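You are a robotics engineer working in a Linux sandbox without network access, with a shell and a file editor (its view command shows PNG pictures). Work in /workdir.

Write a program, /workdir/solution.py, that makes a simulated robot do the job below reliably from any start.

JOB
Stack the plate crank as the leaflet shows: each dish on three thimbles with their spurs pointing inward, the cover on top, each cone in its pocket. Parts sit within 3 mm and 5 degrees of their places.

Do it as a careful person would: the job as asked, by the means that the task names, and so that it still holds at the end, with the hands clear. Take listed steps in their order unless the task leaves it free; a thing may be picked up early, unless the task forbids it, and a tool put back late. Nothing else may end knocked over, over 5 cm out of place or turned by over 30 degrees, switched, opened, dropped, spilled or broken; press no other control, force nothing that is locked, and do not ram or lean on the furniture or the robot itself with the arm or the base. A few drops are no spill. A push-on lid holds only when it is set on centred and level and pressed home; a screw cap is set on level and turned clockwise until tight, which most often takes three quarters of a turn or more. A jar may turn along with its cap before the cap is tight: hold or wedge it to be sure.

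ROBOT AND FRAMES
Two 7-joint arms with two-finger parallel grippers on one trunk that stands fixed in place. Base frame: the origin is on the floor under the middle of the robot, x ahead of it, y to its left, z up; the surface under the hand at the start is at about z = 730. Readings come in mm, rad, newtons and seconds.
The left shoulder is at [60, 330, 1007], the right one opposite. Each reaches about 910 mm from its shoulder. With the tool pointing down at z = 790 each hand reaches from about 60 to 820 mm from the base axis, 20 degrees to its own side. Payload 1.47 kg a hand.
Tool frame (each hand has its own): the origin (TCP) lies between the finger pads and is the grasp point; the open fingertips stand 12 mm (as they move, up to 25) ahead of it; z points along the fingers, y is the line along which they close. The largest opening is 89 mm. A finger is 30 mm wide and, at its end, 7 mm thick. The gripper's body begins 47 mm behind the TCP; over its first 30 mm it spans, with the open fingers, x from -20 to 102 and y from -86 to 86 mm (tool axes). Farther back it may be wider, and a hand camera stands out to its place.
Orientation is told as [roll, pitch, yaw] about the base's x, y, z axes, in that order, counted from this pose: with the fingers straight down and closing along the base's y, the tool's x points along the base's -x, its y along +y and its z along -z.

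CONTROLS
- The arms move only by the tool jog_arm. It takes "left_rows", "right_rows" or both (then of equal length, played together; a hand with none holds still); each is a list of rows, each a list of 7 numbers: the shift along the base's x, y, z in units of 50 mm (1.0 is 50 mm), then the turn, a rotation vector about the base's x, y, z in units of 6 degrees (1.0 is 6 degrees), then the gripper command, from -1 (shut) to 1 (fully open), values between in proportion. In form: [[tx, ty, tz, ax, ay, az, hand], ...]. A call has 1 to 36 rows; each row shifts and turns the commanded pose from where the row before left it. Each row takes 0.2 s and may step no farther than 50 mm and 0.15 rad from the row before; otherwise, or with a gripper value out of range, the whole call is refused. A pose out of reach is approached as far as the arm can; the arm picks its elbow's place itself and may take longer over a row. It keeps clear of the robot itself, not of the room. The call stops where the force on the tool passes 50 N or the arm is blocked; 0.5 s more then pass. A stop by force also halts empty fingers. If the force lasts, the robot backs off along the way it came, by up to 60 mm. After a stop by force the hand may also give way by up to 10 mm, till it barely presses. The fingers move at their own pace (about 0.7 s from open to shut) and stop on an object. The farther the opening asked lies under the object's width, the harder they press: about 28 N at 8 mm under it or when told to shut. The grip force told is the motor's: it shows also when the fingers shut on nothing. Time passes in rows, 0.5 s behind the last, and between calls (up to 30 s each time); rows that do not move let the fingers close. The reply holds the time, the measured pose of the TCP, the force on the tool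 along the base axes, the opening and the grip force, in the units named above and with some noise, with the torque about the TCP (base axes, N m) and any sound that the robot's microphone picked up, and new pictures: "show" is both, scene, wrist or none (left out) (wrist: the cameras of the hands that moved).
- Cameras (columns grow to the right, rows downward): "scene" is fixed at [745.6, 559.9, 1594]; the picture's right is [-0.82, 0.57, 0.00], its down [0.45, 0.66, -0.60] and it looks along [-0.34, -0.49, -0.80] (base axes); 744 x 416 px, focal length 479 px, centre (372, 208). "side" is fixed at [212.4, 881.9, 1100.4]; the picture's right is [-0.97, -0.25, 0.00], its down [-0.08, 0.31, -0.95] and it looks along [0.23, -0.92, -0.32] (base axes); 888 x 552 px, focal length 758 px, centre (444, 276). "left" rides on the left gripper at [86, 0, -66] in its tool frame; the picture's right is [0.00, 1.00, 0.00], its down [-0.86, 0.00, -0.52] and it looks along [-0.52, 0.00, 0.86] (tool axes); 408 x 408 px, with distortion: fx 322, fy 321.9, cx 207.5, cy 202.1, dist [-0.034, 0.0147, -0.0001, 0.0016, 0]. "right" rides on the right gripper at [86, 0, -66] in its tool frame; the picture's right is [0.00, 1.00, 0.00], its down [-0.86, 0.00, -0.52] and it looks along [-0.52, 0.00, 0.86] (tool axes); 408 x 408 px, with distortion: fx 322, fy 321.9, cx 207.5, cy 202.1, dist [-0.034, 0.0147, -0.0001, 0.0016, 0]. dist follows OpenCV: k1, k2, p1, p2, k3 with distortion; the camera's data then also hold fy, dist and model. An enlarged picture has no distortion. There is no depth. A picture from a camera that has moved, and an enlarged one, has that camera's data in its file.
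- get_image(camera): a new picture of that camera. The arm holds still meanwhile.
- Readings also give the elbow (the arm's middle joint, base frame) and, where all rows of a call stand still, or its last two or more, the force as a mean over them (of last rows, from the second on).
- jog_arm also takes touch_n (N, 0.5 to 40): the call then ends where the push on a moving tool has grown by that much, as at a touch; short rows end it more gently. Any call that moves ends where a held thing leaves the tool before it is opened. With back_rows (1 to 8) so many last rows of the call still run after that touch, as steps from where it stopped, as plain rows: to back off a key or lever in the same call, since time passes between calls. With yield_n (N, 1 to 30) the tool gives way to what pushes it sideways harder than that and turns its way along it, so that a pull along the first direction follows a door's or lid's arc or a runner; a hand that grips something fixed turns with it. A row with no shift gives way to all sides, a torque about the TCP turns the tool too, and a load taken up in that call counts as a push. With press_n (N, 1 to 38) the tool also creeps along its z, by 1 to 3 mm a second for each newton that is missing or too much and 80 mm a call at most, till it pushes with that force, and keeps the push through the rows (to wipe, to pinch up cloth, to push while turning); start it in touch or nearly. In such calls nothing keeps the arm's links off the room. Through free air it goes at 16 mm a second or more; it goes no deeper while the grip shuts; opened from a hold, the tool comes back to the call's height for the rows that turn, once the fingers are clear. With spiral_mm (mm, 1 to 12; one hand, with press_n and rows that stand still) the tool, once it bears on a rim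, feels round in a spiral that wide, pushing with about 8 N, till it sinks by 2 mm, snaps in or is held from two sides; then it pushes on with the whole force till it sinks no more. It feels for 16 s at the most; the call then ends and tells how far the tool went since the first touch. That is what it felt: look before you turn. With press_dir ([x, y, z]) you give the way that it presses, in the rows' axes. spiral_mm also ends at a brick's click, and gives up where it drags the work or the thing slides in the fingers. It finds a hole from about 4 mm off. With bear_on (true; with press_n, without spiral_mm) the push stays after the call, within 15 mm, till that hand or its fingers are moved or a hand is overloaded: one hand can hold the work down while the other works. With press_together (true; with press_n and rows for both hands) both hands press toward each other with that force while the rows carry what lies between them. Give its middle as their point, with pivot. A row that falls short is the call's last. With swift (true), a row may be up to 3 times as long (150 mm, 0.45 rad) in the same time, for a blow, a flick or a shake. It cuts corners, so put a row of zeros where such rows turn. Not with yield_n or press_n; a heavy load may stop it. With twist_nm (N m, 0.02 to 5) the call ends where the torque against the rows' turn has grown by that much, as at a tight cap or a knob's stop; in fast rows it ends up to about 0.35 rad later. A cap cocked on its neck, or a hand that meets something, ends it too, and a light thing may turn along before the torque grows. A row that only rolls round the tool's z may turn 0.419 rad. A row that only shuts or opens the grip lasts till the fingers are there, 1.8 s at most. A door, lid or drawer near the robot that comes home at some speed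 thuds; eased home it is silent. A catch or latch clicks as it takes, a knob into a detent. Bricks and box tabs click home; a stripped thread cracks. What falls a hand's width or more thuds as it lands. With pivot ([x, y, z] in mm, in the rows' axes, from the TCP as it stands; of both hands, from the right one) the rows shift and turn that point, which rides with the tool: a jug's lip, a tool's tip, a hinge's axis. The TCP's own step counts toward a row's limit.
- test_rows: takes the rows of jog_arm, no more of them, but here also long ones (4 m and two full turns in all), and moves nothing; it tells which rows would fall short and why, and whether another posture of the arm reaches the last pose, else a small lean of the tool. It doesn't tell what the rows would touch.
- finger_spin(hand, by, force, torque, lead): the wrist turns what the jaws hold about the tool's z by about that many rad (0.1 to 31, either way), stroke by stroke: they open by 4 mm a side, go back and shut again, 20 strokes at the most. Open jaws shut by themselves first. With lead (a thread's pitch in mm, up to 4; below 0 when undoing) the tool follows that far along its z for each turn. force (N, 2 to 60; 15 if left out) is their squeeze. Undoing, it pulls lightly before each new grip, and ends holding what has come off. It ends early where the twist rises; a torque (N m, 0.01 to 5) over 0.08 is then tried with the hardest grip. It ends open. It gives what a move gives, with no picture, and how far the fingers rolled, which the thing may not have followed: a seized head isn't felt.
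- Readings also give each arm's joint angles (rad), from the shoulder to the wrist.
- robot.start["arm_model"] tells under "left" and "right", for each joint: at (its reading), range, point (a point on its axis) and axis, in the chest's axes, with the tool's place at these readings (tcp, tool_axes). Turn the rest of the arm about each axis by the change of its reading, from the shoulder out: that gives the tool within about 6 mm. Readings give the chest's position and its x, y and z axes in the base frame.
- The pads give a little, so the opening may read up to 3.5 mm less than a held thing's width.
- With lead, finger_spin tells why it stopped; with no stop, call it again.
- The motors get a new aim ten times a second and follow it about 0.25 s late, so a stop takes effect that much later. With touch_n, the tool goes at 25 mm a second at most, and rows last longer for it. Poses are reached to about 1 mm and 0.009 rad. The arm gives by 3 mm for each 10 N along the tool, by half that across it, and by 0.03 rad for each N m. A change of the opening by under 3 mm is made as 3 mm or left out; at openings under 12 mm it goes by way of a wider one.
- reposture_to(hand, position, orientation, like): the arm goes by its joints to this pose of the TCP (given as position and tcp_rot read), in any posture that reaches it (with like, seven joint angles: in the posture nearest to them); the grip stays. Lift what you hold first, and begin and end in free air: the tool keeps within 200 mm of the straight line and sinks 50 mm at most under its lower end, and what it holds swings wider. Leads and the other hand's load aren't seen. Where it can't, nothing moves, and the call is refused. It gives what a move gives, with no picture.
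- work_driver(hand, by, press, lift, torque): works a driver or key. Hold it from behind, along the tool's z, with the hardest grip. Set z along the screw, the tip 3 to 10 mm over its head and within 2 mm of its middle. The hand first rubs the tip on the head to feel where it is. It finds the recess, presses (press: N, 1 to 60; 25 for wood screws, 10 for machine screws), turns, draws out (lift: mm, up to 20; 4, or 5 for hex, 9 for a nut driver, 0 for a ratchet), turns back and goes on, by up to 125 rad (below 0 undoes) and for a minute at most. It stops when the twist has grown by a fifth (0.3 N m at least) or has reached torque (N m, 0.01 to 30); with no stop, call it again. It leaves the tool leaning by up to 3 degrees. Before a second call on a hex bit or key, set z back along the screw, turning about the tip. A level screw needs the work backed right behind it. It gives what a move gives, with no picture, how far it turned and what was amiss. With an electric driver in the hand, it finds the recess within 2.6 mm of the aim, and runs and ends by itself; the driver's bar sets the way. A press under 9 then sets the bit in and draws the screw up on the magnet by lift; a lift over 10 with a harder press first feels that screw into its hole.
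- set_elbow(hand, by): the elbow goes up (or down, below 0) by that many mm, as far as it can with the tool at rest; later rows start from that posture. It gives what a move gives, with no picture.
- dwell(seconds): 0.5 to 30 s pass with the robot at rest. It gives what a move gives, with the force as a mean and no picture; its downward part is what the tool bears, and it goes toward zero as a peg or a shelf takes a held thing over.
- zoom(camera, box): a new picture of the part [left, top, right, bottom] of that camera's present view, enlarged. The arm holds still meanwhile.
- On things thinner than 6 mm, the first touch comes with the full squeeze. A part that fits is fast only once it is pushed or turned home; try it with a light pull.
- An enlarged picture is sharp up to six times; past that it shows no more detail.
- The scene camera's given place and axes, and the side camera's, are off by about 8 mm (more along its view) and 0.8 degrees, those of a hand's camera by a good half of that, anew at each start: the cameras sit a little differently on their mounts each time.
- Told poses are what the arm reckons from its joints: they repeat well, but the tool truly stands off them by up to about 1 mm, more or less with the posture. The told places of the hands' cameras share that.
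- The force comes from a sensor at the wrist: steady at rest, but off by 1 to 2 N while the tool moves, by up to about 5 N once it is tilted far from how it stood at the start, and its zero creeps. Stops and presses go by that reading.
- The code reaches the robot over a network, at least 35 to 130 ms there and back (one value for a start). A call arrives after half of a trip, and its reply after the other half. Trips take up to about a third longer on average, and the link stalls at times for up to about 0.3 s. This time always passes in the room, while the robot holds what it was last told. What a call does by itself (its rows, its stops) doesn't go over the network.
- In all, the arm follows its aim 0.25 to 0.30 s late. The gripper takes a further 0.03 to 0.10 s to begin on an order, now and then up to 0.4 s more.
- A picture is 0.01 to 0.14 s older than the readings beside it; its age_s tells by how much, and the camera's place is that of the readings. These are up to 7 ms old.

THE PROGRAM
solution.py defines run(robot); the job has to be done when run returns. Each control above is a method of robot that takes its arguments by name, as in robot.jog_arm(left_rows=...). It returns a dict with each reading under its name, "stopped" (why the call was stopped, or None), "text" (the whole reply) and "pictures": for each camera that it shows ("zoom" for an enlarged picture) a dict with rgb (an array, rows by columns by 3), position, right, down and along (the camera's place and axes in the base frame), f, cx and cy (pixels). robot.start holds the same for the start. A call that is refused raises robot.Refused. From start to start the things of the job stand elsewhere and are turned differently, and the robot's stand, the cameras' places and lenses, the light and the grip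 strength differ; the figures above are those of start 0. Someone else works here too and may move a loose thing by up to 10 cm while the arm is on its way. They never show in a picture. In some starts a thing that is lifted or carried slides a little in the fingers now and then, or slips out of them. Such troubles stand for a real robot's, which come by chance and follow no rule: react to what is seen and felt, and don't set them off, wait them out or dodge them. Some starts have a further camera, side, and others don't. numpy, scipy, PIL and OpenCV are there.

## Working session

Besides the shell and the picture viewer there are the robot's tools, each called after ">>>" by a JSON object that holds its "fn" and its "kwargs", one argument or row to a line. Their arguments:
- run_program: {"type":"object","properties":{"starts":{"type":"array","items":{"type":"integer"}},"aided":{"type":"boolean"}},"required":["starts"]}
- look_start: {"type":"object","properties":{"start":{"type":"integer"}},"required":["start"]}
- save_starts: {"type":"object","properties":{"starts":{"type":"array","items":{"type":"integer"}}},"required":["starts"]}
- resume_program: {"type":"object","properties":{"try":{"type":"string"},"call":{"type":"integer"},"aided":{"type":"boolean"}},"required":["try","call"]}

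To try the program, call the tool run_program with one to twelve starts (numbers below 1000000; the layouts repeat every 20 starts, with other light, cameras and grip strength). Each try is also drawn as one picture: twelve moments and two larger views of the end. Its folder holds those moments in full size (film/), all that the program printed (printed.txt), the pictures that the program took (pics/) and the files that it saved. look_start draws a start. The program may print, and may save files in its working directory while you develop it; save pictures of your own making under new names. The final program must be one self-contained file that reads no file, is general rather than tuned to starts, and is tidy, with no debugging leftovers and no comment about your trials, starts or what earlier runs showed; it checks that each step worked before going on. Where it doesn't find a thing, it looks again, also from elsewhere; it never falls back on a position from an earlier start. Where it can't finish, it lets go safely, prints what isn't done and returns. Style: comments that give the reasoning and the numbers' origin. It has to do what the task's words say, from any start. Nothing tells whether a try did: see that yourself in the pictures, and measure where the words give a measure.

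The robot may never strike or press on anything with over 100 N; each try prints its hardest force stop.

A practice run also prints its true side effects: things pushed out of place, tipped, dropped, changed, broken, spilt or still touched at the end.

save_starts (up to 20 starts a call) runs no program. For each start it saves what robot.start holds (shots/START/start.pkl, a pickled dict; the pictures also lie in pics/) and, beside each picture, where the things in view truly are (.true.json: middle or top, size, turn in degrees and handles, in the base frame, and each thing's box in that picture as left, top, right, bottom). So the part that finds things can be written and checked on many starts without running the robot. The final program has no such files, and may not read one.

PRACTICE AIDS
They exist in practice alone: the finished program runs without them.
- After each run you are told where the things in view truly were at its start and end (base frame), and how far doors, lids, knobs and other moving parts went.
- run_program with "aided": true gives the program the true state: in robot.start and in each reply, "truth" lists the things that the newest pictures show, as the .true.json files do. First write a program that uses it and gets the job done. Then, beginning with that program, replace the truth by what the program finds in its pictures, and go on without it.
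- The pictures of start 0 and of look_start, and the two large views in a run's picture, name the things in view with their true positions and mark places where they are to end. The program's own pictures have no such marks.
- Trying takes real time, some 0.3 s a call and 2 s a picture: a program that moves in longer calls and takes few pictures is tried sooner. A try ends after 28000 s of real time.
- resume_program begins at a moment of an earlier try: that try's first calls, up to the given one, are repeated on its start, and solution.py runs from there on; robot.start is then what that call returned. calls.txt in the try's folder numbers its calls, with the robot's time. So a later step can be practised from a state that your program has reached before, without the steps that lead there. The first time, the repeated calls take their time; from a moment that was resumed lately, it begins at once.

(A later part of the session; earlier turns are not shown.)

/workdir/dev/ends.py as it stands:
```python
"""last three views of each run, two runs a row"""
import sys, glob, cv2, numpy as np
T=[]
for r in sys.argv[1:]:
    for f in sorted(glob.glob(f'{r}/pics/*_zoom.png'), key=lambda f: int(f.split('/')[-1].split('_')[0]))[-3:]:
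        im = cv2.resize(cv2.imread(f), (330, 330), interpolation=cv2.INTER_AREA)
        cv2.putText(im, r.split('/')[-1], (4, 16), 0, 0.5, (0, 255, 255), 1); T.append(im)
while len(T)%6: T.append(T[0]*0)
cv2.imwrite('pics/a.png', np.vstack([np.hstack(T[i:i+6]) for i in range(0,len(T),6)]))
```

View /workdir/runs/065_start227/film.png

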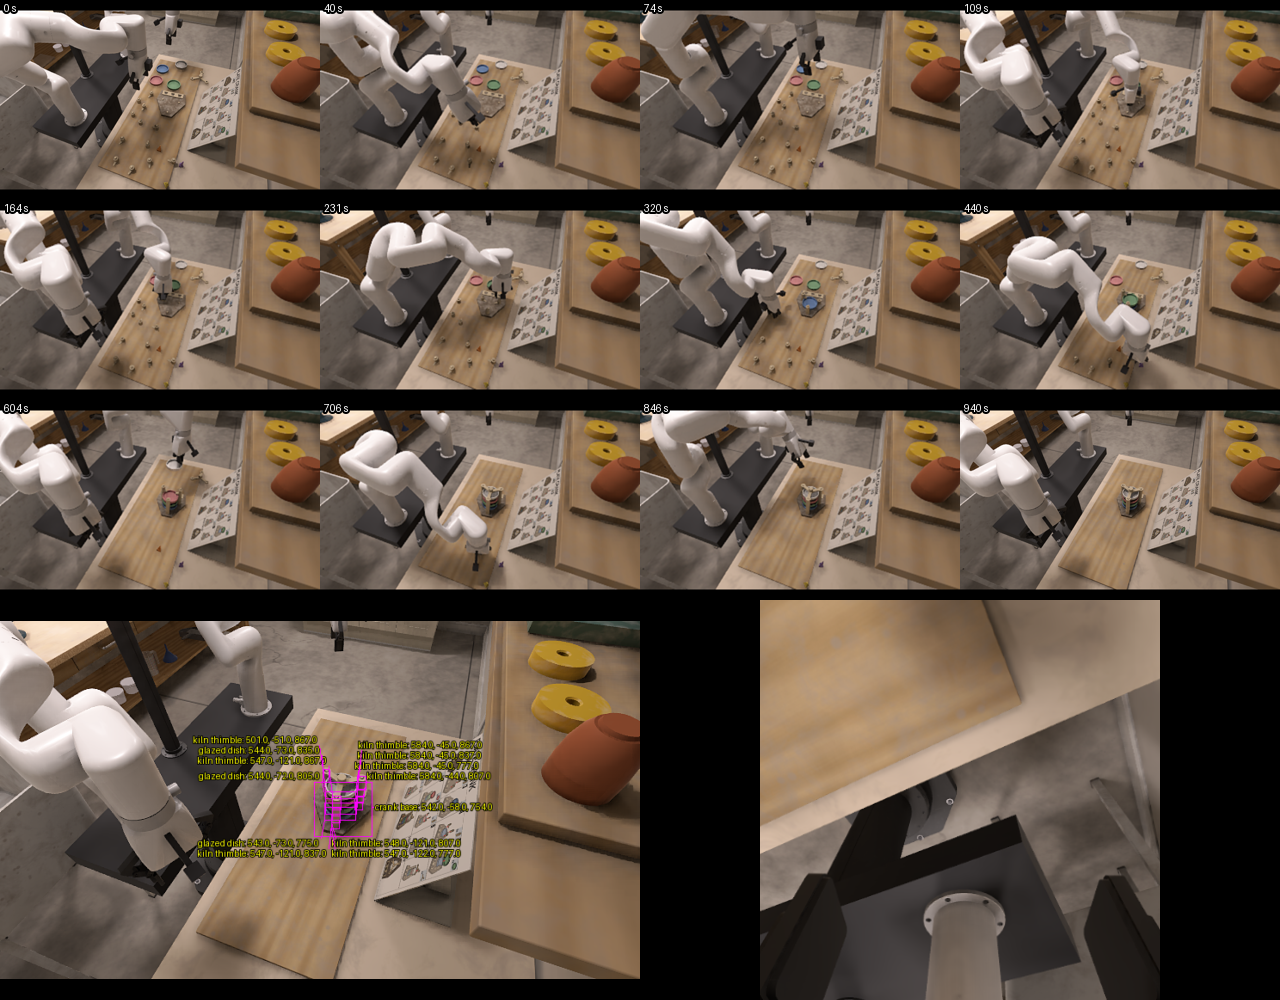

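```bash
cd /workdir && python3 - <<'E'
import cv2,numpy as np
rows=[('065_start227',[471,476,487,489,491,505,514]),('065_start226',[371,376,384,387,391,409,416]),('064_start213',[13,20,47,51,55,58,101]),('065_start222',[16,24,46,51,55,58,82])]
out=[]
for r,ns in rows:
    T=[]
    for n in ns:
        im=cv2.resize(cv2.imread(f'runs/{r}/pics/{n:03d}_zoom.png'),(280,280),interpolation=cv2.INTER_AREA)
        cv2.putText(im,f'{r[-3:]} #{n}',(4,16),0,.5,(0,255,255),1); T.append(im)
    out.append(np.hstack(T))
cv2.imwrite('pics/b.png',np.vstack(out))
E
```

```text
(no output)
```

View /workdir/pics/b.png

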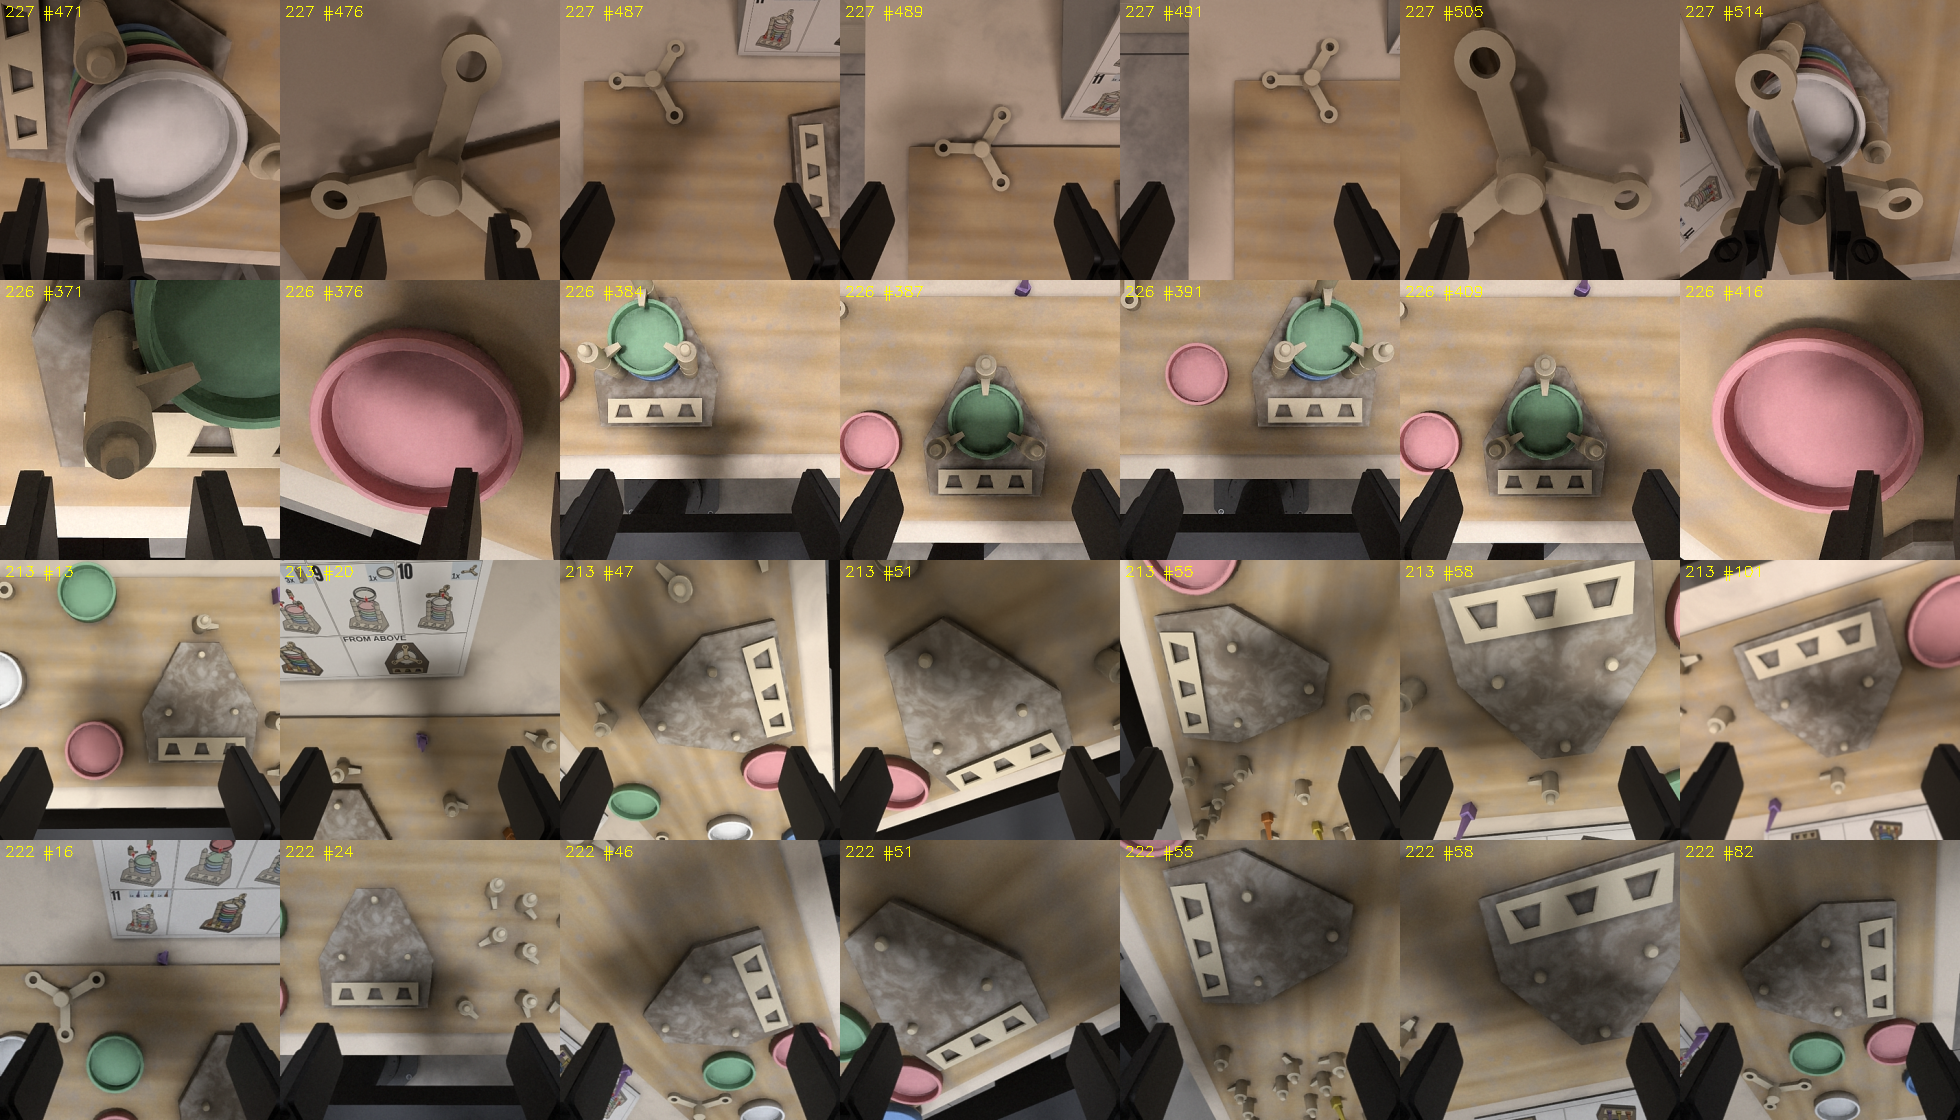

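>>> {"fn": "run_program", "kwargs": {
  "starts": [5008,5003,5007,5012,5009,5015,5002,5016,5028,5011]
}}

```text
start 5008: the program ran to its end; ended at 1006 s after 648 calls; force stops 0; side effects: none; picture: runs/066_start5008/film.png
truly, at the start (base frame, mm): crank base middle [496.0, -13.0, 754.0], turned 92.0 degrees; kiln thimble middle [426.0, -196.0, 761.0], turned 95.0 degrees; kiln thimble middle [501.0, -169.0, 761.0], turned -69.0 degrees; kiln thimble middle [598.0, -173.0, 761.0], turned 144.0 degrees; glazed dish middle [427.0, 309.0, 750.0], turned -82.0 degrees; kiln thimble middle [426.0, -269.0, 761.0], turned 106.0 degrees; kiln thimble middle [505.0, -274.0, 761.0], turned 143.0 degrees; kiln thimble middle [644.0, -72.0, 761.0], turned 179.0 degrees; glazed dish middle [679.0, 144.0, 750.0], turned -5.0 degrees; kiln thimble middle [385.0, -348.0, 761.0], turned 35.0 degrees; kiln thimble middle [486.0, -336.0, 761.0], turned 167.0 degrees; kiln thimble middle [697.0, -444.0, 761.0], turned 123.0 degrees; glazed dish middle [440.0, 155.0, 750.0], turned -90.0 degrees; kiln thimble middle [623.0, -359.0, 761.0], turned -6.0 degrees; kiln thimble middle [720.0, -292.0, 761.0], turned -70.0 degrees; kiln thimble middle [523.0, -442.0, 761.0], turned 128.0 degrees
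truly, at the end (base frame, mm): crank base middle [496.0, -13.0, 754.0], turned 92.0 degrees; kiln thimble middle [508.0, -55.0, 777.0], turned 32.0 degrees; kiln thimble middle [504.0, 29.0, 777.0], turned 153.0 degrees; kiln thimble middle [504.0, 30.0, 807.0], turned 153.0 degrees; glazed dish middle [482.0, -13.0, 775.0], turned -124.0 degrees; kiln thimble middle [508.0, -55.0, 807.0], turned 32.0 degrees; kiln thimble middle [432.0, -16.0, 807.0], turned -87.0 degrees; kiln thimble middle [432.0, -16.0, 777.0], turned -87.0 degrees; glazed dish middle [481.0, -14.0, 805.0], turned -124.0 degrees; kiln thimble middle [433.0, -16.0, 837.0], turned -88.0 degrees; kiln thimble middle [504.0, 29.0, 837.0], turned 153.0 degrees; kiln thimble middle [508.0, -55.0, 867.0], turned 33.0 degrees; glazed dish middle [481.0, -14.0, 835.0], turned 168.0 degrees; kiln thimble middle [504.0, 30.0, 867.0], turned 152.0 degrees; kiln thimble middle [508.0, -55.0, 837.0], turned 32.0 degrees; kiln thimble middle [433.0, -15.0, 867.0], turned -88.0 degrees
The crank is stacked.

start 5003: the program ran to its end; ended at 803 s after 567 calls; force stops 0; side effects: none; picture: runs/066_start5003/film.png
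truly, at the start (base frame, mm): crank base middle [454.0, -104.0, 754.0], turned -7.0 degrees; kiln thimble middle [355.0, -343.0, 761.0], turned 145.0 degrees; kiln thimble middle [374.0, -284.0, 761.0], turned 82.0 degrees; kiln thimble middle [597.0, -171.0, 761.0], turned -117.0 degrees; glazed dish middle [382.0, 233.0, 750.0], turned 90.0 degrees; kiln thimble middle [406.0, -359.0, 761.0], turned -7.0 degrees; kiln thimble middle [476.0, -363.0, 761.0], turned 12.0 degrees; kiln thimble middle [535.0, -302.0, 761.0], turned 143.0 degrees; glazed dish middle [524.0, 59.0, 750.0], turned -91.0 degrees; kiln thimble middle [374.0, -436.0, 761.0], turned 116.0 degrees; kiln thimble middle [506.0, -439.0, 761.0], turned 172.0 degrees; kiln thimble middle [627.0, -540.0, 761.0], turned 152.0 degrees; glazed dish middle [399.0, 62.0, 750.0], turned -91.0 degrees; kiln thimble middle [556.0, -435.0, 761.0], turned 161.0 degrees; kiln thimble middle [662.0, -460.0, 761.0], turned -104.0 degrees; kiln thimble middle [340.0, -515.0, 761.0], turned 163.0 degrees
truly, at the end (base frame, mm): crank base middle [454.0, -104.0, 754.0], turned -7.0 degrees; kiln thimble middle [495.0, -120.0, 807.0], turned 53.0 degrees; kiln thimble middle [462.0, -42.0, 777.0], turned 173.0 degrees; kiln thimble middle [495.0, -120.0, 777.0], turned 53.0 degrees; glazed dish middle [456.0, -90.0, 775.0], turned 21.0 degrees; kiln thimble middle [463.0, -42.0, 807.0], turned 173.0 degrees; kiln thimble middle [411.0, -109.0, 807.0], turned -68.0 degrees; kiln thimble middle [411.0, -109.0, 777.0], turned -67.0 degrees; glazed dish middle [456.0, -90.0, 805.0], turned -99.0 degrees; kiln thimble middle [410.0, -109.0, 837.0], turned -67.0 degrees; kiln thimble middle [495.0, -119.0, 837.0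], turned 50.0 degrees; kiln thimble middle [411.0, -109.0, 867.0], turned -66.0 degrees; glazed dish middle [456.0, -89.0, 835.0], turned -99.0 degrees; kiln thimble middle [462.0, -42.0, 837.0], turned 173.0 degrees; kiln thimble middle [495.0, -120.0, 867.0], turned 53.0 degrees; kiln thimble middle [463.0, -42.0, 867.0], turned 173.0 degrees
Trying again: the thimble isn't where it was seen.
The crank is stacked.

start 5007: the program ran to its end; ended at 897 s after 583 calls; force stops 0; side effects: none; picture: runs/066_start5007/film.png
truly, at the start (base frame, mm): crank base middle [542.0, -58.0, 754.0], turned -176.0 degrees; kiln thimble middle [403.0, -33.0, 761.0], turned 156.0 degrees; kiln thimble middle [359.0, -205.0, 761.0], turned 56.0 degrees; kiln thimble middle [426.0, -235.0, 761.0], turned 15.0 degrees; glazed dish middle [390.0, 235.0, 750.0], turned -90.0 degrees; kiln thimble middle [354.0, -97.0, 761.0], turned 4.0 degrees; kiln thimble middle [515.0, -243.0, 761.0], turned 91.0 degrees; kiln thimble middle [401.0, -143.0, 761.0], turned 173.0 degrees; glazed dish middle [515.0, 105.0, 750.0], turned -90.0 degrees; kiln thimble middle [381.0, -377.0, 761.0], turned 162.0 degrees; kiln thimble middle [491.0, -492.0, 761.0], turned 162.0 degrees; kiln thimble middle [654.0, -387.0, 761.0], turned 95.0 degrees; glazed dish middle [390.0, 105.0, 750.0], turned -90.0 degrees; kiln thimble middle [404.0, -481.0, 761.0], turned 178.0 degrees; kiln thimble middle [514.0, -346.0, 761.0], turned 18.0 degrees; kiln thimble middle [559.0, -433.0, 761.0], turned -160.0 degrees
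truly, at the end (base frame, mm): crank base middle [542.0, -58.0, 754.0], turned -176.0 degrees; kiln thimble middle [500.0, -52.0, 777.0], turned -116.0 degrees; kiln thimble middle [548.0, -122.0, 867.0], turned 4.0 degrees; kiln thimble middle [500.0, -52.0, 867.0], turned -116.0 degrees; glazed dish middle [544.0, -73.0, 775.0], turned -27.0 degrees; kiln thimble middle [584.0, -45.0, 777.0], turned 124.0 degrees; kiln thimble middle [584.0, -45.0, 837.0], turned 125.0 degrees; kiln thimble middle [547.0, -122.0, 777.0], turned 4.0 degrees; glazed dish middle [543.0, -73.0, 805.0], turned -101.0 degrees; kiln thimble middle [500.0, -52.0, 807.0], turned -115.0 degrees; kiln thimble middle [500.0, -52.0, 837.0], turned -116.0 degrees; kiln thimble middle [548.0, -122.0, 807.0], turned 4.0 degrees; glazed dish middle [544.0, -73.0, 835.0], turned 137.0 degrees; kiln thimble middle [548.0, -122.0, 837.0], turned 5.0 degrees; kiln thimble middle [584.0, -46.0, 867.0], turned 125.0 degrees; kiln thimble middle [584.0, -45.0, 807.0], turned 125.0 degrees
Trying again: the jaws closed to 0 mm on the thimble.
Trying again: the thimble isn't where it was seen.
The crank is stacked.

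start 5012: the program ran to its end; ended at 826 s after 567 calls; force stops 0; side effects: none; picture: runs/066_start5012/film.png
truly, at the start (base frame, mm): crank base middle [336.0, -126.0, 754.0], turned -4.0 degrees; kiln thimble middle [276.0, -296.0, 761.0], turned 95.0 degrees; kiln thimble middle [354.0, -305.0, 761.0], turned -53.0 degrees; kiln thimble middle [447.0, -353.0, 761.0], turned 65.0 degrees; glazed dish middle [292.0, 251.0, 750.0], turned -92.0 degrees; kiln thimble middle [276.0, -369.0, 761.0], turned 106.0 degrees; kiln thimble middle [351.0, -373.0, 761.0], turned -92.0 degrees; kiln thimble middle [463.0, -254.0, 761.0], turned 96.0 degrees; glazed dish middle [543.0, 0.0, 750.0], turned 71.0 degrees; kiln thimble middle [234.0, -441.0, 761.0], turned 12.0 degrees; kiln thimble middle [383.0, -458.0, 761.0], turned 48.0 degrees; kiln thimble middle [462.0, -445.0, 761.0], turned 72.0 degrees; glazed dish middle [334.0, 55.0, 750.0], turned 89.0 degrees; kiln thimble middle [297.0, -527.0, 761.0], turned 49.0 degrees; kiln thimble middle [483.0, -534.0, 761.0], turned 3.0 degrees; kiln thimble middle [562.0, -400.0, 761.0], turned -88.0 degrees
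truly, at the end (base frame, mm): crank base middle [336.0, -126.0, 754.0], turned -4.0 degrees; kiln thimble middle [378.0, -139.0, 777.0], turned 56.0 degrees; kiln thimble middle [294.0, -134.0, 777.0], turned -63.0 degrees; kiln thimble middle [294.0, -133.0, 807.0], turned -64.0 degrees; glazed dish middle [337.0, -112.0, 775.0], turned -124.0 degrees; kiln thimble middle [379.0, -140.0, 807.0], turned 56.0 degrees; kiln thimble middle [341.0, -63.0, 807.0], turned 176.0 degrees; kiln thimble middle [341.0, -63.0, 777.0], turned 176.0 degrees; glazed dish middle [338.0, -112.0, 805.0], turned 9.0 degrees; kiln thimble middle [379.0, -140.0, 837.0], turned 56.0 degrees; kiln thimble middle [341.0, -63.0, 837.0], turned 176.0 degrees; kiln thimble middle [379.0, -140.0, 867.0], turned 56.0 degrees; glazed dish middle [337.0, -113.0, 835.0], turned 25.0 degrees; kiln thimble middle [341.0, -64.0, 867.0], turned 176.0 degrees; kiln thimble middle [294.0, -134.0, 867.0], turned -65.0 degrees; kiln thimble middle [294.0, -133.0, 837.0], turned -64.0 degrees
The crank is stacked.

start 5009: the program ran to its end; ended at 931 s after 591 calls; force stops 0; side effects: none; picture: runs/066_start5009/film.png
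truly, at the start (base frame, mm): crank base middle [456.0, -170.0, 754.0], turned -80.0 degrees; kiln thimble middle [314.0, -321.0, 761.0], turned 178.0 degrees; kiln thimble middle [403.0, -310.0, 761.0], turned 133.0 degrees; kiln thimble middle [476.0, -307.0, 761.0], turned 120.0 degrees; glazed dish middle [328.0, 273.0, 750.0], turned 99.0 degrees; kiln thimble middle [326.0, -379.0, 761.0], turned 107.0 degrees; kiln thimble middle [405.0, -383.0, 761.0], turned 144.0 degrees; kiln thimble middle [478.0, -381.0, 761.0], turned 131.0 degrees; glazed dish middle [564.0, 1.0, 750.0], turned -172.0 degrees; kiln thimble middle [328.0, -452.0, 761.0], turned 118.0 degrees; kiln thimble middle [398.0, -446.0, 761.0], turned 128.0 degrees; kiln thimble middle [593.0, -503.0, 761.0], turned -70.0 degrees; glazed dish middle [349.0, 13.0, 750.0], turned -74.0 degrees; kiln thimble middle [329.0, -526.0, 761.0], turned 129.0 degrees; kiln thimble middle [432.0, -533.0, 761.0], turned 96.0 degrees; kiln thimble middle [534.0, -535.0, 761.0], turned -62.0 degrees
truly, at the end (base frame, mm): crank base middle [456.0, -170.0, 754.0], turned -80.0 degrees; kiln thimble middle [454.0, -213.0, 807.0], turned -20.0 degrees; kiln thimble middle [519.0, -160.0, 777.0], turned 100.0 degrees; kiln thimble middle [453.0, -213.0, 777.0], turned -20.0 degrees; glazed dish middle [470.0, -167.0, 775.0], turned -57.0 degrees; kiln thimble middle [440.0, -129.0, 807.0], turned -141.0 degrees; kiln thimble middle [519.0, -160.0, 807.0], turned 100.0 degrees; kiln thimble middle [440.0, -130.0, 777.0], turned -140.0 degrees; glazed dish middle [471.0, -168.0, 805.0], turned -162.0 degrees; kiln thimble middle [519.0, -160.0, 837.0], turned 99.0 degrees; kiln thimble middle [454.0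, -213.0, 837.0], turned -20.0 degrees; kiln thimble middle [440.0, -130.0, 837.0], turned -141.0 degrees; glazed dish middle [472.0, -167.0, 835.0], turned -108.0 degrees; kiln thimble middle [441.0, -129.0, 867.0], turned -140.0 degrees; kiln thimble middle [454.0, -214.0, 867.0], turned -20.0 degrees; glazed dish middle [471.0, -167.0, 865.0], turned 39.0 degrees
Trying again: the thimble isn't where it was seen.
The crank is stacked.

start 5015: the program ran to its end; ended at 855 s after 565 calls; force stops 0; side effects: none; picture: runs/066_start5015/film.png
truly, at the start (base frame, mm): crank base middle [466.0, -85.0, 754.0], turned -90.0 degrees; kiln thimble middle [352.0, -217.0, 761.0], turned -162.0 degrees; kiln thimble middle [491.0, -212.0, 761.0], turned 167.0 degrees; kiln thimble middle [561.0, -256.0, 761.0], turned 127.0 degrees; glazed dish middle [354.0, 234.0, 750.0], turned 82.0 degrees; kiln thimble middle [424.0, -206.0, 761.0], turned 90.0 degrees; kiln thimble middle [455.0, -324.0, 761.0], turned 143.0 degrees; kiln thimble middle [512.0, -327.0, 761.0], turned -50.0 degrees; glazed dish middle [515.0, 105.0, 750.0], turned -90.0 degrees; kiln thimble middle [508.0, -398.0, 761.0], turned -173.0 degrees; kiln thimble middle [582.0, -350.0, 761.0], turned 144.0 degrees; kiln thimble middle [642.0, -428.0, 761.0], turned -110.0 degrees; glazed dish middle [406.0, 97.0, 750.0], turned -89.0 degrees; kiln thimble middle [370.0, -452.0, 761.0], turned -167.0 degrees; kiln thimble middle [430.0, -478.0, 761.0], turned -9.0 degrees; kiln thimble middle [445.0, -422.0, 761.0], turned -3.0 degrees
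truly, at the end (base frame, mm): crank base middle [467.0, -85.0, 754.0], turned -90.0 degrees; kiln thimble middle [457.0, -42.0, 777.0], turned -149.0 degrees; kiln thimble middle [457.0, -127.0, 777.0], turned -30.0 degrees; kiln thimble middle [457.0, -127.0, 807.0], turned -30.0 degrees; glazed dish middle [481.0, -85.0, 775.0], turned -98.0 degrees; kiln thimble middle [530.0, -85.0, 777.0], turned 90.0 degrees; kiln thimble middle [530.0, -86.0, 807.0], turned 90.0 degrees; kiln thimble middle [457.0, -43.0, 807.0], turned -150.0 degrees; glazed dish middle [481.0, -85.0, 805.0], turned -46.0 degrees; kiln thimble middle [530.0, -85.0, 837.0], turned 89.0 degrees; kiln thimble middle [457.0, -127.0, 837.0], turned -29.0 degrees; kiln thimble middle [457.0, -128.0, 867.0], turned -30.0 degrees; glazed dish middle [481.0, -85.0, 835.0], turned -59.0 degrees; kiln thimble middle [530.0, -85.0, 867.0], turned 89.0 degrees; kiln thimble middle [457.0, -44.0, 867.0], turned -150.0 degrees; kiln thimble middle [457.0, -43.0, 837.0], turned -150.0 degrees
The crank is stacked.

start 5002: the program ran to its end; ended at 957 s after 603 calls; force stops 0; side effects: none; picture: runs/066_start5002/film.png
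truly, at the start (base frame, mm): crank base middle [417.0, -185.0, 754.0], turned -90.0 degrees; kiln thimble middle [319.0, -329.0, 761.0], turned 140.0 degrees; kiln thimble middle [430.0, -365.0, 761.0], turned 27.0 degrees; kiln thimble middle [498.0, -370.0, 761.0], turned 96.0 degrees; glazed dish middle [285.0, 110.0, 750.0], turned 180.0 degrees; kiln thimble middle [327.0, -419.0, 761.0], turned 106.0 degrees; kiln thimble middle [405.0, -424.0, 761.0], turned 143.0 degrees; kiln thimble middle [478.0, -423.0, 761.0], turned 130.0 degrees; glazed dish middle [465.0, 5.0, 750.0], turned -90.0 degrees; kiln thimble middle [625.0, -480.0, 761.0], turned -79.0 degrees; kiln thimble middle [323.0, -556.0, 761.0], turned 140.0 degrees; kiln thimble middle [463.0, -492.0, 761.0], turned -158.0 degrees; glazed dish middle [340.0, 5.0, 750.0], turned -90.0 degrees; kiln thimble middle [588.0, -575.0, 761.0], turned -109.0 degrees; kiln thimble middle [330.0, -471.0, 761.0], turned 49.0 degrees; kiln thimble middle [452.0, -576.0, 761.0], turned 177.0 degrees
truly, at the end (base frame, mm): crank base middle [417.0, -185.0, 754.0], turned -90.0 degrees; kiln thimble middle [407.0, -227.0, 777.0], turned -30.0 degrees; kiln thimble middle [480.0, -185.0, 777.0], turned 90.0 degrees; kiln thimble middle [407.0, -143.0, 777.0], turned -150.0 degrees; glazed dish middle [431.0, -185.0, 775.0], turned 60.0 degrees; kiln thimble middle [407.0, -142.0, 807.0], turned -150.0 degrees; kiln thimble middle [407.0, -227.0, 807.0], turned -30.0 degrees; kiln thimble middle [481.0, -185.0, 807.0], turned 90.0 degrees; glazed dish middle [432.0, -185.0, 805.0], turned -76.0 degrees; kiln thimble middle [408.0, -142.0, 837.0], turned -150.0 degrees; kiln thimble middle [407.0, -227.0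, 867.0], turned -30.0 degrees; kiln thimble middle [407.0, -227.0, 837.0], turned -30.0 degrees; glazed dish middle [431.0, -185.0, 835.0], turned -32.0 degrees; kiln thimble middle [408.0, -142.0, 867.0], turned -150.0 degrees; kiln thimble middle [481.0, -186.0, 837.0], turned 89.0 degrees; kiln thimble middle [481.0, -185.0, 867.0], turned 89.0 degrees
Trying again: the thimble isn't where it was seen.
The yellow cone stopped 5.4 mm above its seat; aiming again.
The crank is stacked.

start 5016: the program ran to its end; ended at 786 s after 555 calls; force stops 0; side effects: none; picture: runs/066_start5016/film.png
truly, at the start (base frame, mm): crank base middle [391.0, 19.0, 754.0], turned 124.0 degrees; kiln thimble middle [270.0, -142.0, 761.0], turned 107.0 degrees; kiln thimble middle [360.0, -145.0, 761.0], turned 132.0 degrees; kiln thimble middle [434.0, -144.0, 761.0], turned 119.0 degrees; glazed dish middle [262.0, 407.0, 750.0], turned -78.0 degrees; kiln thimble middle [283.0, -213.0, 761.0], turned 106.0 degrees; kiln thimble middle [344.0, -221.0, 761.0], turned 113.0 degrees; kiln thimble middle [498.0, -153.0, 761.0], turned -117.0 degrees; glazed dish middle [424.0, 211.0, 750.0], turned -90.0 degrees; kiln thimble middle [283.0, -287.0, 761.0], turned 117.0 degrees; kiln thimble middle [334.0, -313.0, 761.0], turned -15.0 degrees; kiln thimble middle [409.0, -291.0, 761.0], turned 7.0 degrees; glazed dish middle [299.0, 211.0, 750.0], turned -90.0 degrees; kiln thimble middle [299.0, -380.0, 761.0], turned -133.0 degrees; kiln thimble middle [574.0, -281.0, 761.0], turned -105.0 degrees; kiln thimble middle [388.0, -368.0, 761.0], turned -15.0 degrees
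truly, at the end (base frame, mm): crank base middle [391.0, 19.0, 754.0], turned 124.0 degrees; kiln thimble middle [424.0, -10.0, 777.0], turned 65.0 degrees; kiln thimble middle [376.0, 59.0, 777.0], turned -176.0 degrees; kiln thimble middle [339.0, -17.0, 777.0], turned -56.0 degrees; glazed dish middle [379.0, 11.0, 775.0], turned -135.0 degrees; kiln thimble middle [424.0, -10.0, 807.0], turned 65.0 degrees; kiln thimble middle [339.0, -17.0, 807.0], turned -55.0 degrees; kiln thimble middle [376.0, 59.0, 807.0], turned -175.0 degrees; glazed dish middle [378.0, 10.0, 805.0], turned 126.0 degrees; kiln thimble middle [376.0, 60.0, 837.0], turned -175.0 degrees; kiln thimble middle [423.0, -10.0, 837.0], turned 64.0 degrees; kiln thimble middle [339.0, -17.0, 837.0], turned -56.0 degrees; glazed dish middle [379.0, 11.0, 835.0], turned -117.0 degrees; kiln thimble middle [424.0, -9.0, 867.0], turned 64.0 degrees; kiln thimble middle [375.0, 60.0, 867.0], turned -175.0 degrees; kiln thimble middle [339.0, -17.0, 867.0], turned -55.0 degrees
The crank is stacked.

start 5028: the program ran to its end; ended at 1078 s after 664 calls; force stops 0; side effects: none; picture: runs/066_start5028/film.png
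truly, at the start (base frame, mm): crank base middle [496.0, -13.0, 754.0], turned 92.0 degrees; kiln thimble middle [426.0, -196.0, 761.0], turned 95.0 degrees; kiln thimble middle [501.0, -169.0, 761.0], turned -69.0 degrees; kiln thimble middle [598.0, -173.0, 761.0], turned 144.0 degrees; glazed dish middle [427.0, 309.0, 750.0], turned -81.0 degrees; kiln thimble middle [426.0, -269.0, 761.0], turned 106.0 degrees; kiln thimble middle [505.0, -274.0, 761.0], turned 143.0 degrees; kiln thimble middle [644.0, -72.0, 761.0], turned 179.0 degrees; glazed dish middle [679.0, 144.0, 750.0], turned -5.0 degrees; kiln thimble middle [385.0, -347.0, 761.0], turned 35.0 degrees; kiln thimble middle [486.0, -336.0, 761.0], turned 168.0 degrees; kiln thimble middle [698.0, -444.0, 761.0], turned 123.0 degrees; glazed dish middle [440.0, 155.0, 750.0], turned -90.0 degrees; kiln thimble middle [623.0, -359.0, 761.0], turned -6.0 degrees; kiln thimble middle [721.0, -292.0, 761.0], turned -70.0 degrees; kiln thimble middle [523.0, -441.0, 761.0], turned 129.0 degrees
truly, at the end (base frame, mm): crank base middle [496.0, -13.0, 754.0], turned 92.0 degrees; kiln thimble middle [508.0, -55.0, 867.0], turned 32.0 degrees; kiln thimble middle [504.0, 30.0, 777.0], turned 153.0 degrees; kiln thimble middle [508.0, -55.0, 777.0], turned 33.0 degrees; glazed dish middle [482.0, -14.0, 775.0], turned -33.0 degrees; kiln thimble middle [433.0, -15.0, 807.0], turned -87.0 degrees; kiln thimble middle [505.0, 30.0, 807.0], turned 153.0 degrees; kiln thimble middle [433.0, -15.0, 777.0], turned -87.0 degrees; glazed dish middle [482.0, -14.0, 805.0], turned 28.0 degrees; kiln thimble middle [504.0, 30.0, 837.0], turned 152.0 degrees; kiln thimble middle [508.0, -55.0, 807.0], turned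 32.0 degrees; kiln thimble middle [433.0, -14.0, 867.0], turned -87.0 degrees; glazed dish middle [482.0, -13.0, 835.0], turned -44.0 degrees; kiln thimble middle [508.0, -56.0, 837.0], turned 32.0 degrees; kiln thimble middle [433.0, -14.0, 837.0], turned -88.0 degrees; kiln thimble middle [504.0, 30.0, 867.0], turned 153.0 degrees
Trying again: the thimble isn't where it was seen.
The crank is stacked.

start 5011: the program ran to its end; ended at 815 s after 549 calls; force stops 0; side effects: none; picture: runs/066_start5011/film.png
truly, at the start (base frame, mm): crank base middle [551.0, -88.0, 754.0], turned 16.0 degrees; kiln thimble middle [444.0, -255.0, 761.0], turned 44.0 degrees; kiln thimble middle [506.0, -250.0, 761.0], turned 133.0 degrees; kiln thimble middle [563.0, -260.0, 761.0], turned -31.0 degrees; glazed dish middle [390.0, 294.0, 750.0], turned 133.0 degrees; kiln thimble middle [400.0, -176.0, 761.0], turned 167.0 degrees; kiln thimble middle [508.0, -323.0, 761.0], turned 144.0 degrees; kiln thimble middle [582.0, -320.0, 761.0], turned 131.0 degrees; glazed dish middle [560.0, 107.0, 750.0], turned -89.0 degrees; kiln thimble middle [460.0, -394.0, 761.0], turned 52.0 degrees; kiln thimble middle [535.0, -400.0, 761.0], turned 11.0 degrees; kiln thimble middle [691.0, -468.0, 761.0], turned -101.0 degrees; glazed dish middle [435.0, 105.0, 750.0], turned -89.0 degrees; kiln thimble middle [387.0, -346.0, 761.0], turned 103.0 degrees; kiln thimble middle [585.0, -412.0, 761.0], turned 127.0 degrees; kiln thimble middle [551.0, -493.0, 761.0], turned 164.0 degrees
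truly, at the end (base frame, mm): crank base middle [551.0, -88.0, 754.0], turned 16.0 degrees; kiln thimble middle [595.0, -85.0, 807.0], turned 76.0 degrees; kiln thimble middle [534.0, -27.0, 777.0], turned -164.0 degrees; kiln thimble middle [513.0, -109.0, 777.0], turned -43.0 degrees; glazed dish middle [547.0, -74.0, 775.0], turned -3.0 degrees; kiln thimble middle [594.0, -85.0, 777.0], turned 76.0 degrees; kiln thimble middle [534.0, -27.0, 807.0], turned -163.0 degrees; kiln thimble middle [514.0, -109.0, 807.0], turned -44.0 degrees; glazed dish middle [547.0, -73.0, 805.0], turned 109.0 degrees; kiln thimble middle [514.0, -109.0, 837.0], turned -44.0 degrees; kiln thimble middle [534.0, -26.0, 837.0], turned -164.0 degrees; kiln thimble middle [513.0, -109.0, 867.0], turned -44.0 degrees; glazed dish middle [547.0, -73.0, 835.0], turned -115.0 degrees; kiln thimble middle [595.0, -85.0, 837.0], turned 76.0 degrees; kiln thimble middle [595.0, -85.0, 867.0], turned 76.0 degrees; kiln thimble middle [534.0, -27.0, 867.0], turned -163.0 degrees
The crank is stacked.
```

```bash
cd /workdir && python3 dev/ends.py runs/066_* && md5sum solution.py runs/06[456]_*/solution.py | awk '{print $1}' | sort | uniq -c; grep -l "isn't where" runs/06[456]_*/printed.txt | wc -l; cat runs/06[456]_*/printed.txt | cut -c1-90 | sort | uniq -c
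```

```text
     31 4c2aa51c281f8da5f4726824a4eb2181
15
      1 Looking again: the views of the base disagree.
     30 The crank is stacked.
      1 The yellow cone stopped 5.4 mm above its seat; aiming again.
      1 Trying again: the blue dish isn't where it was seen.
      1 Trying again: the fingers met something 10 mm above the pink dish.
      1 Trying again: the jaws closed to 0 mm on the thimble.
      1 Trying again: the left hand ended 10 mm from its goal (stopped in row 4 (left hand): the h
      1 Trying again: the pink dish isn't where it was seen.
     13 Trying again: the thimble isn't where it was seen.
      1 Trying again: the yellow cone isn't where it was seen.
```

View /workdir/pics/a.png

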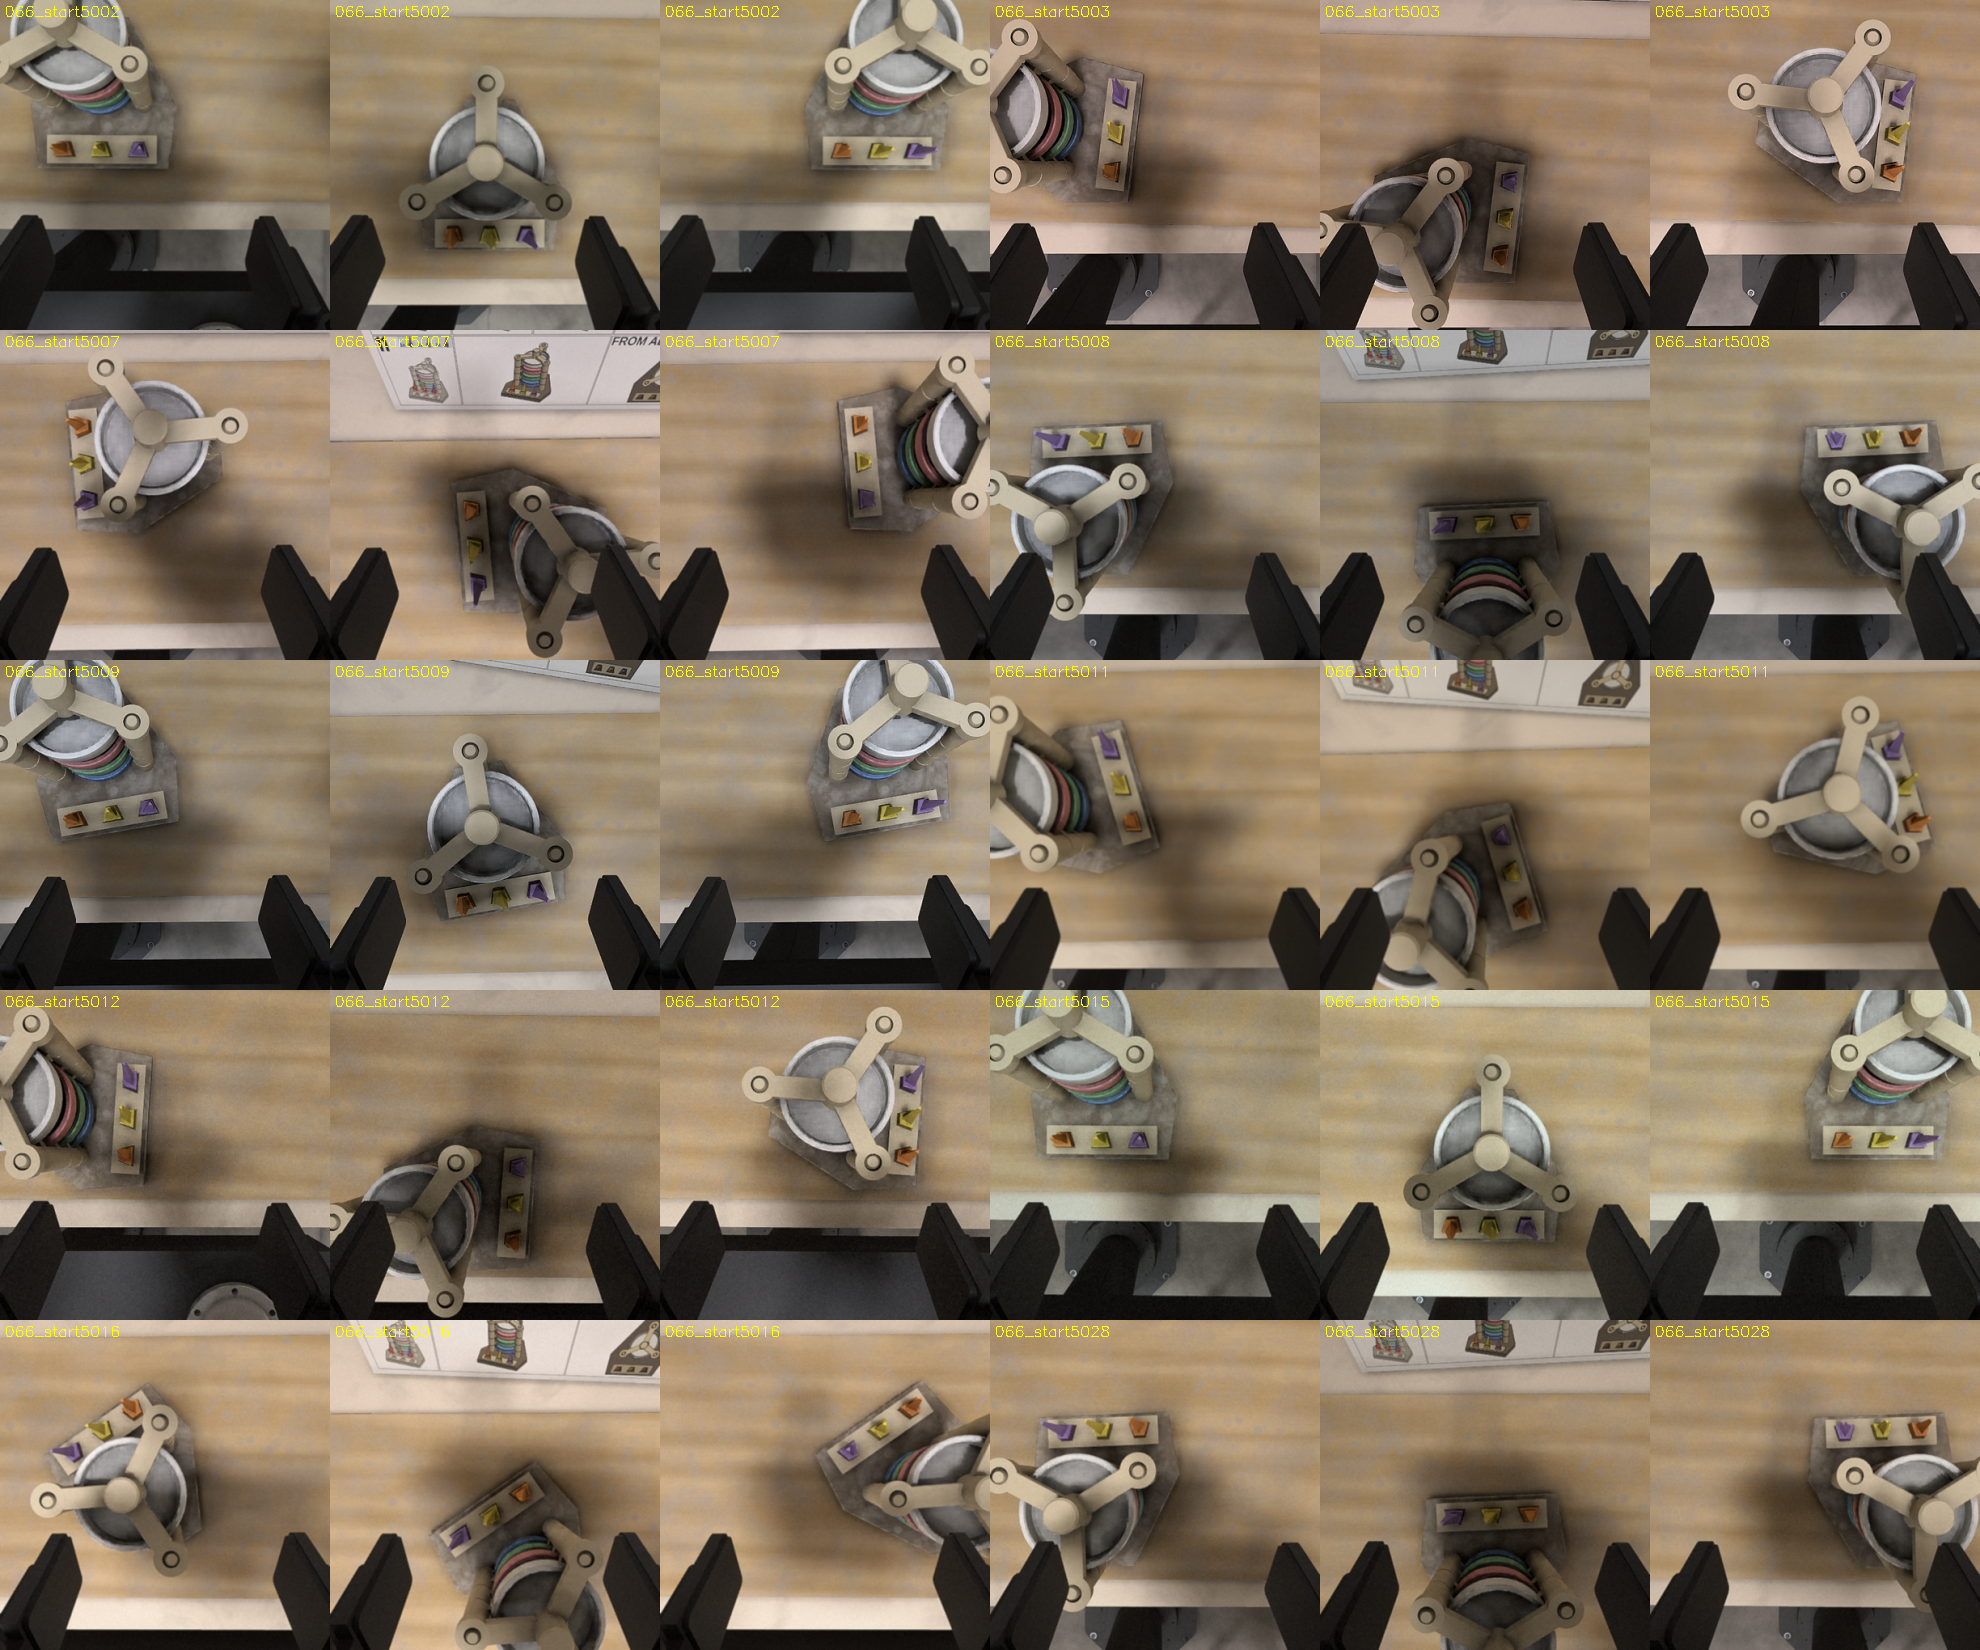

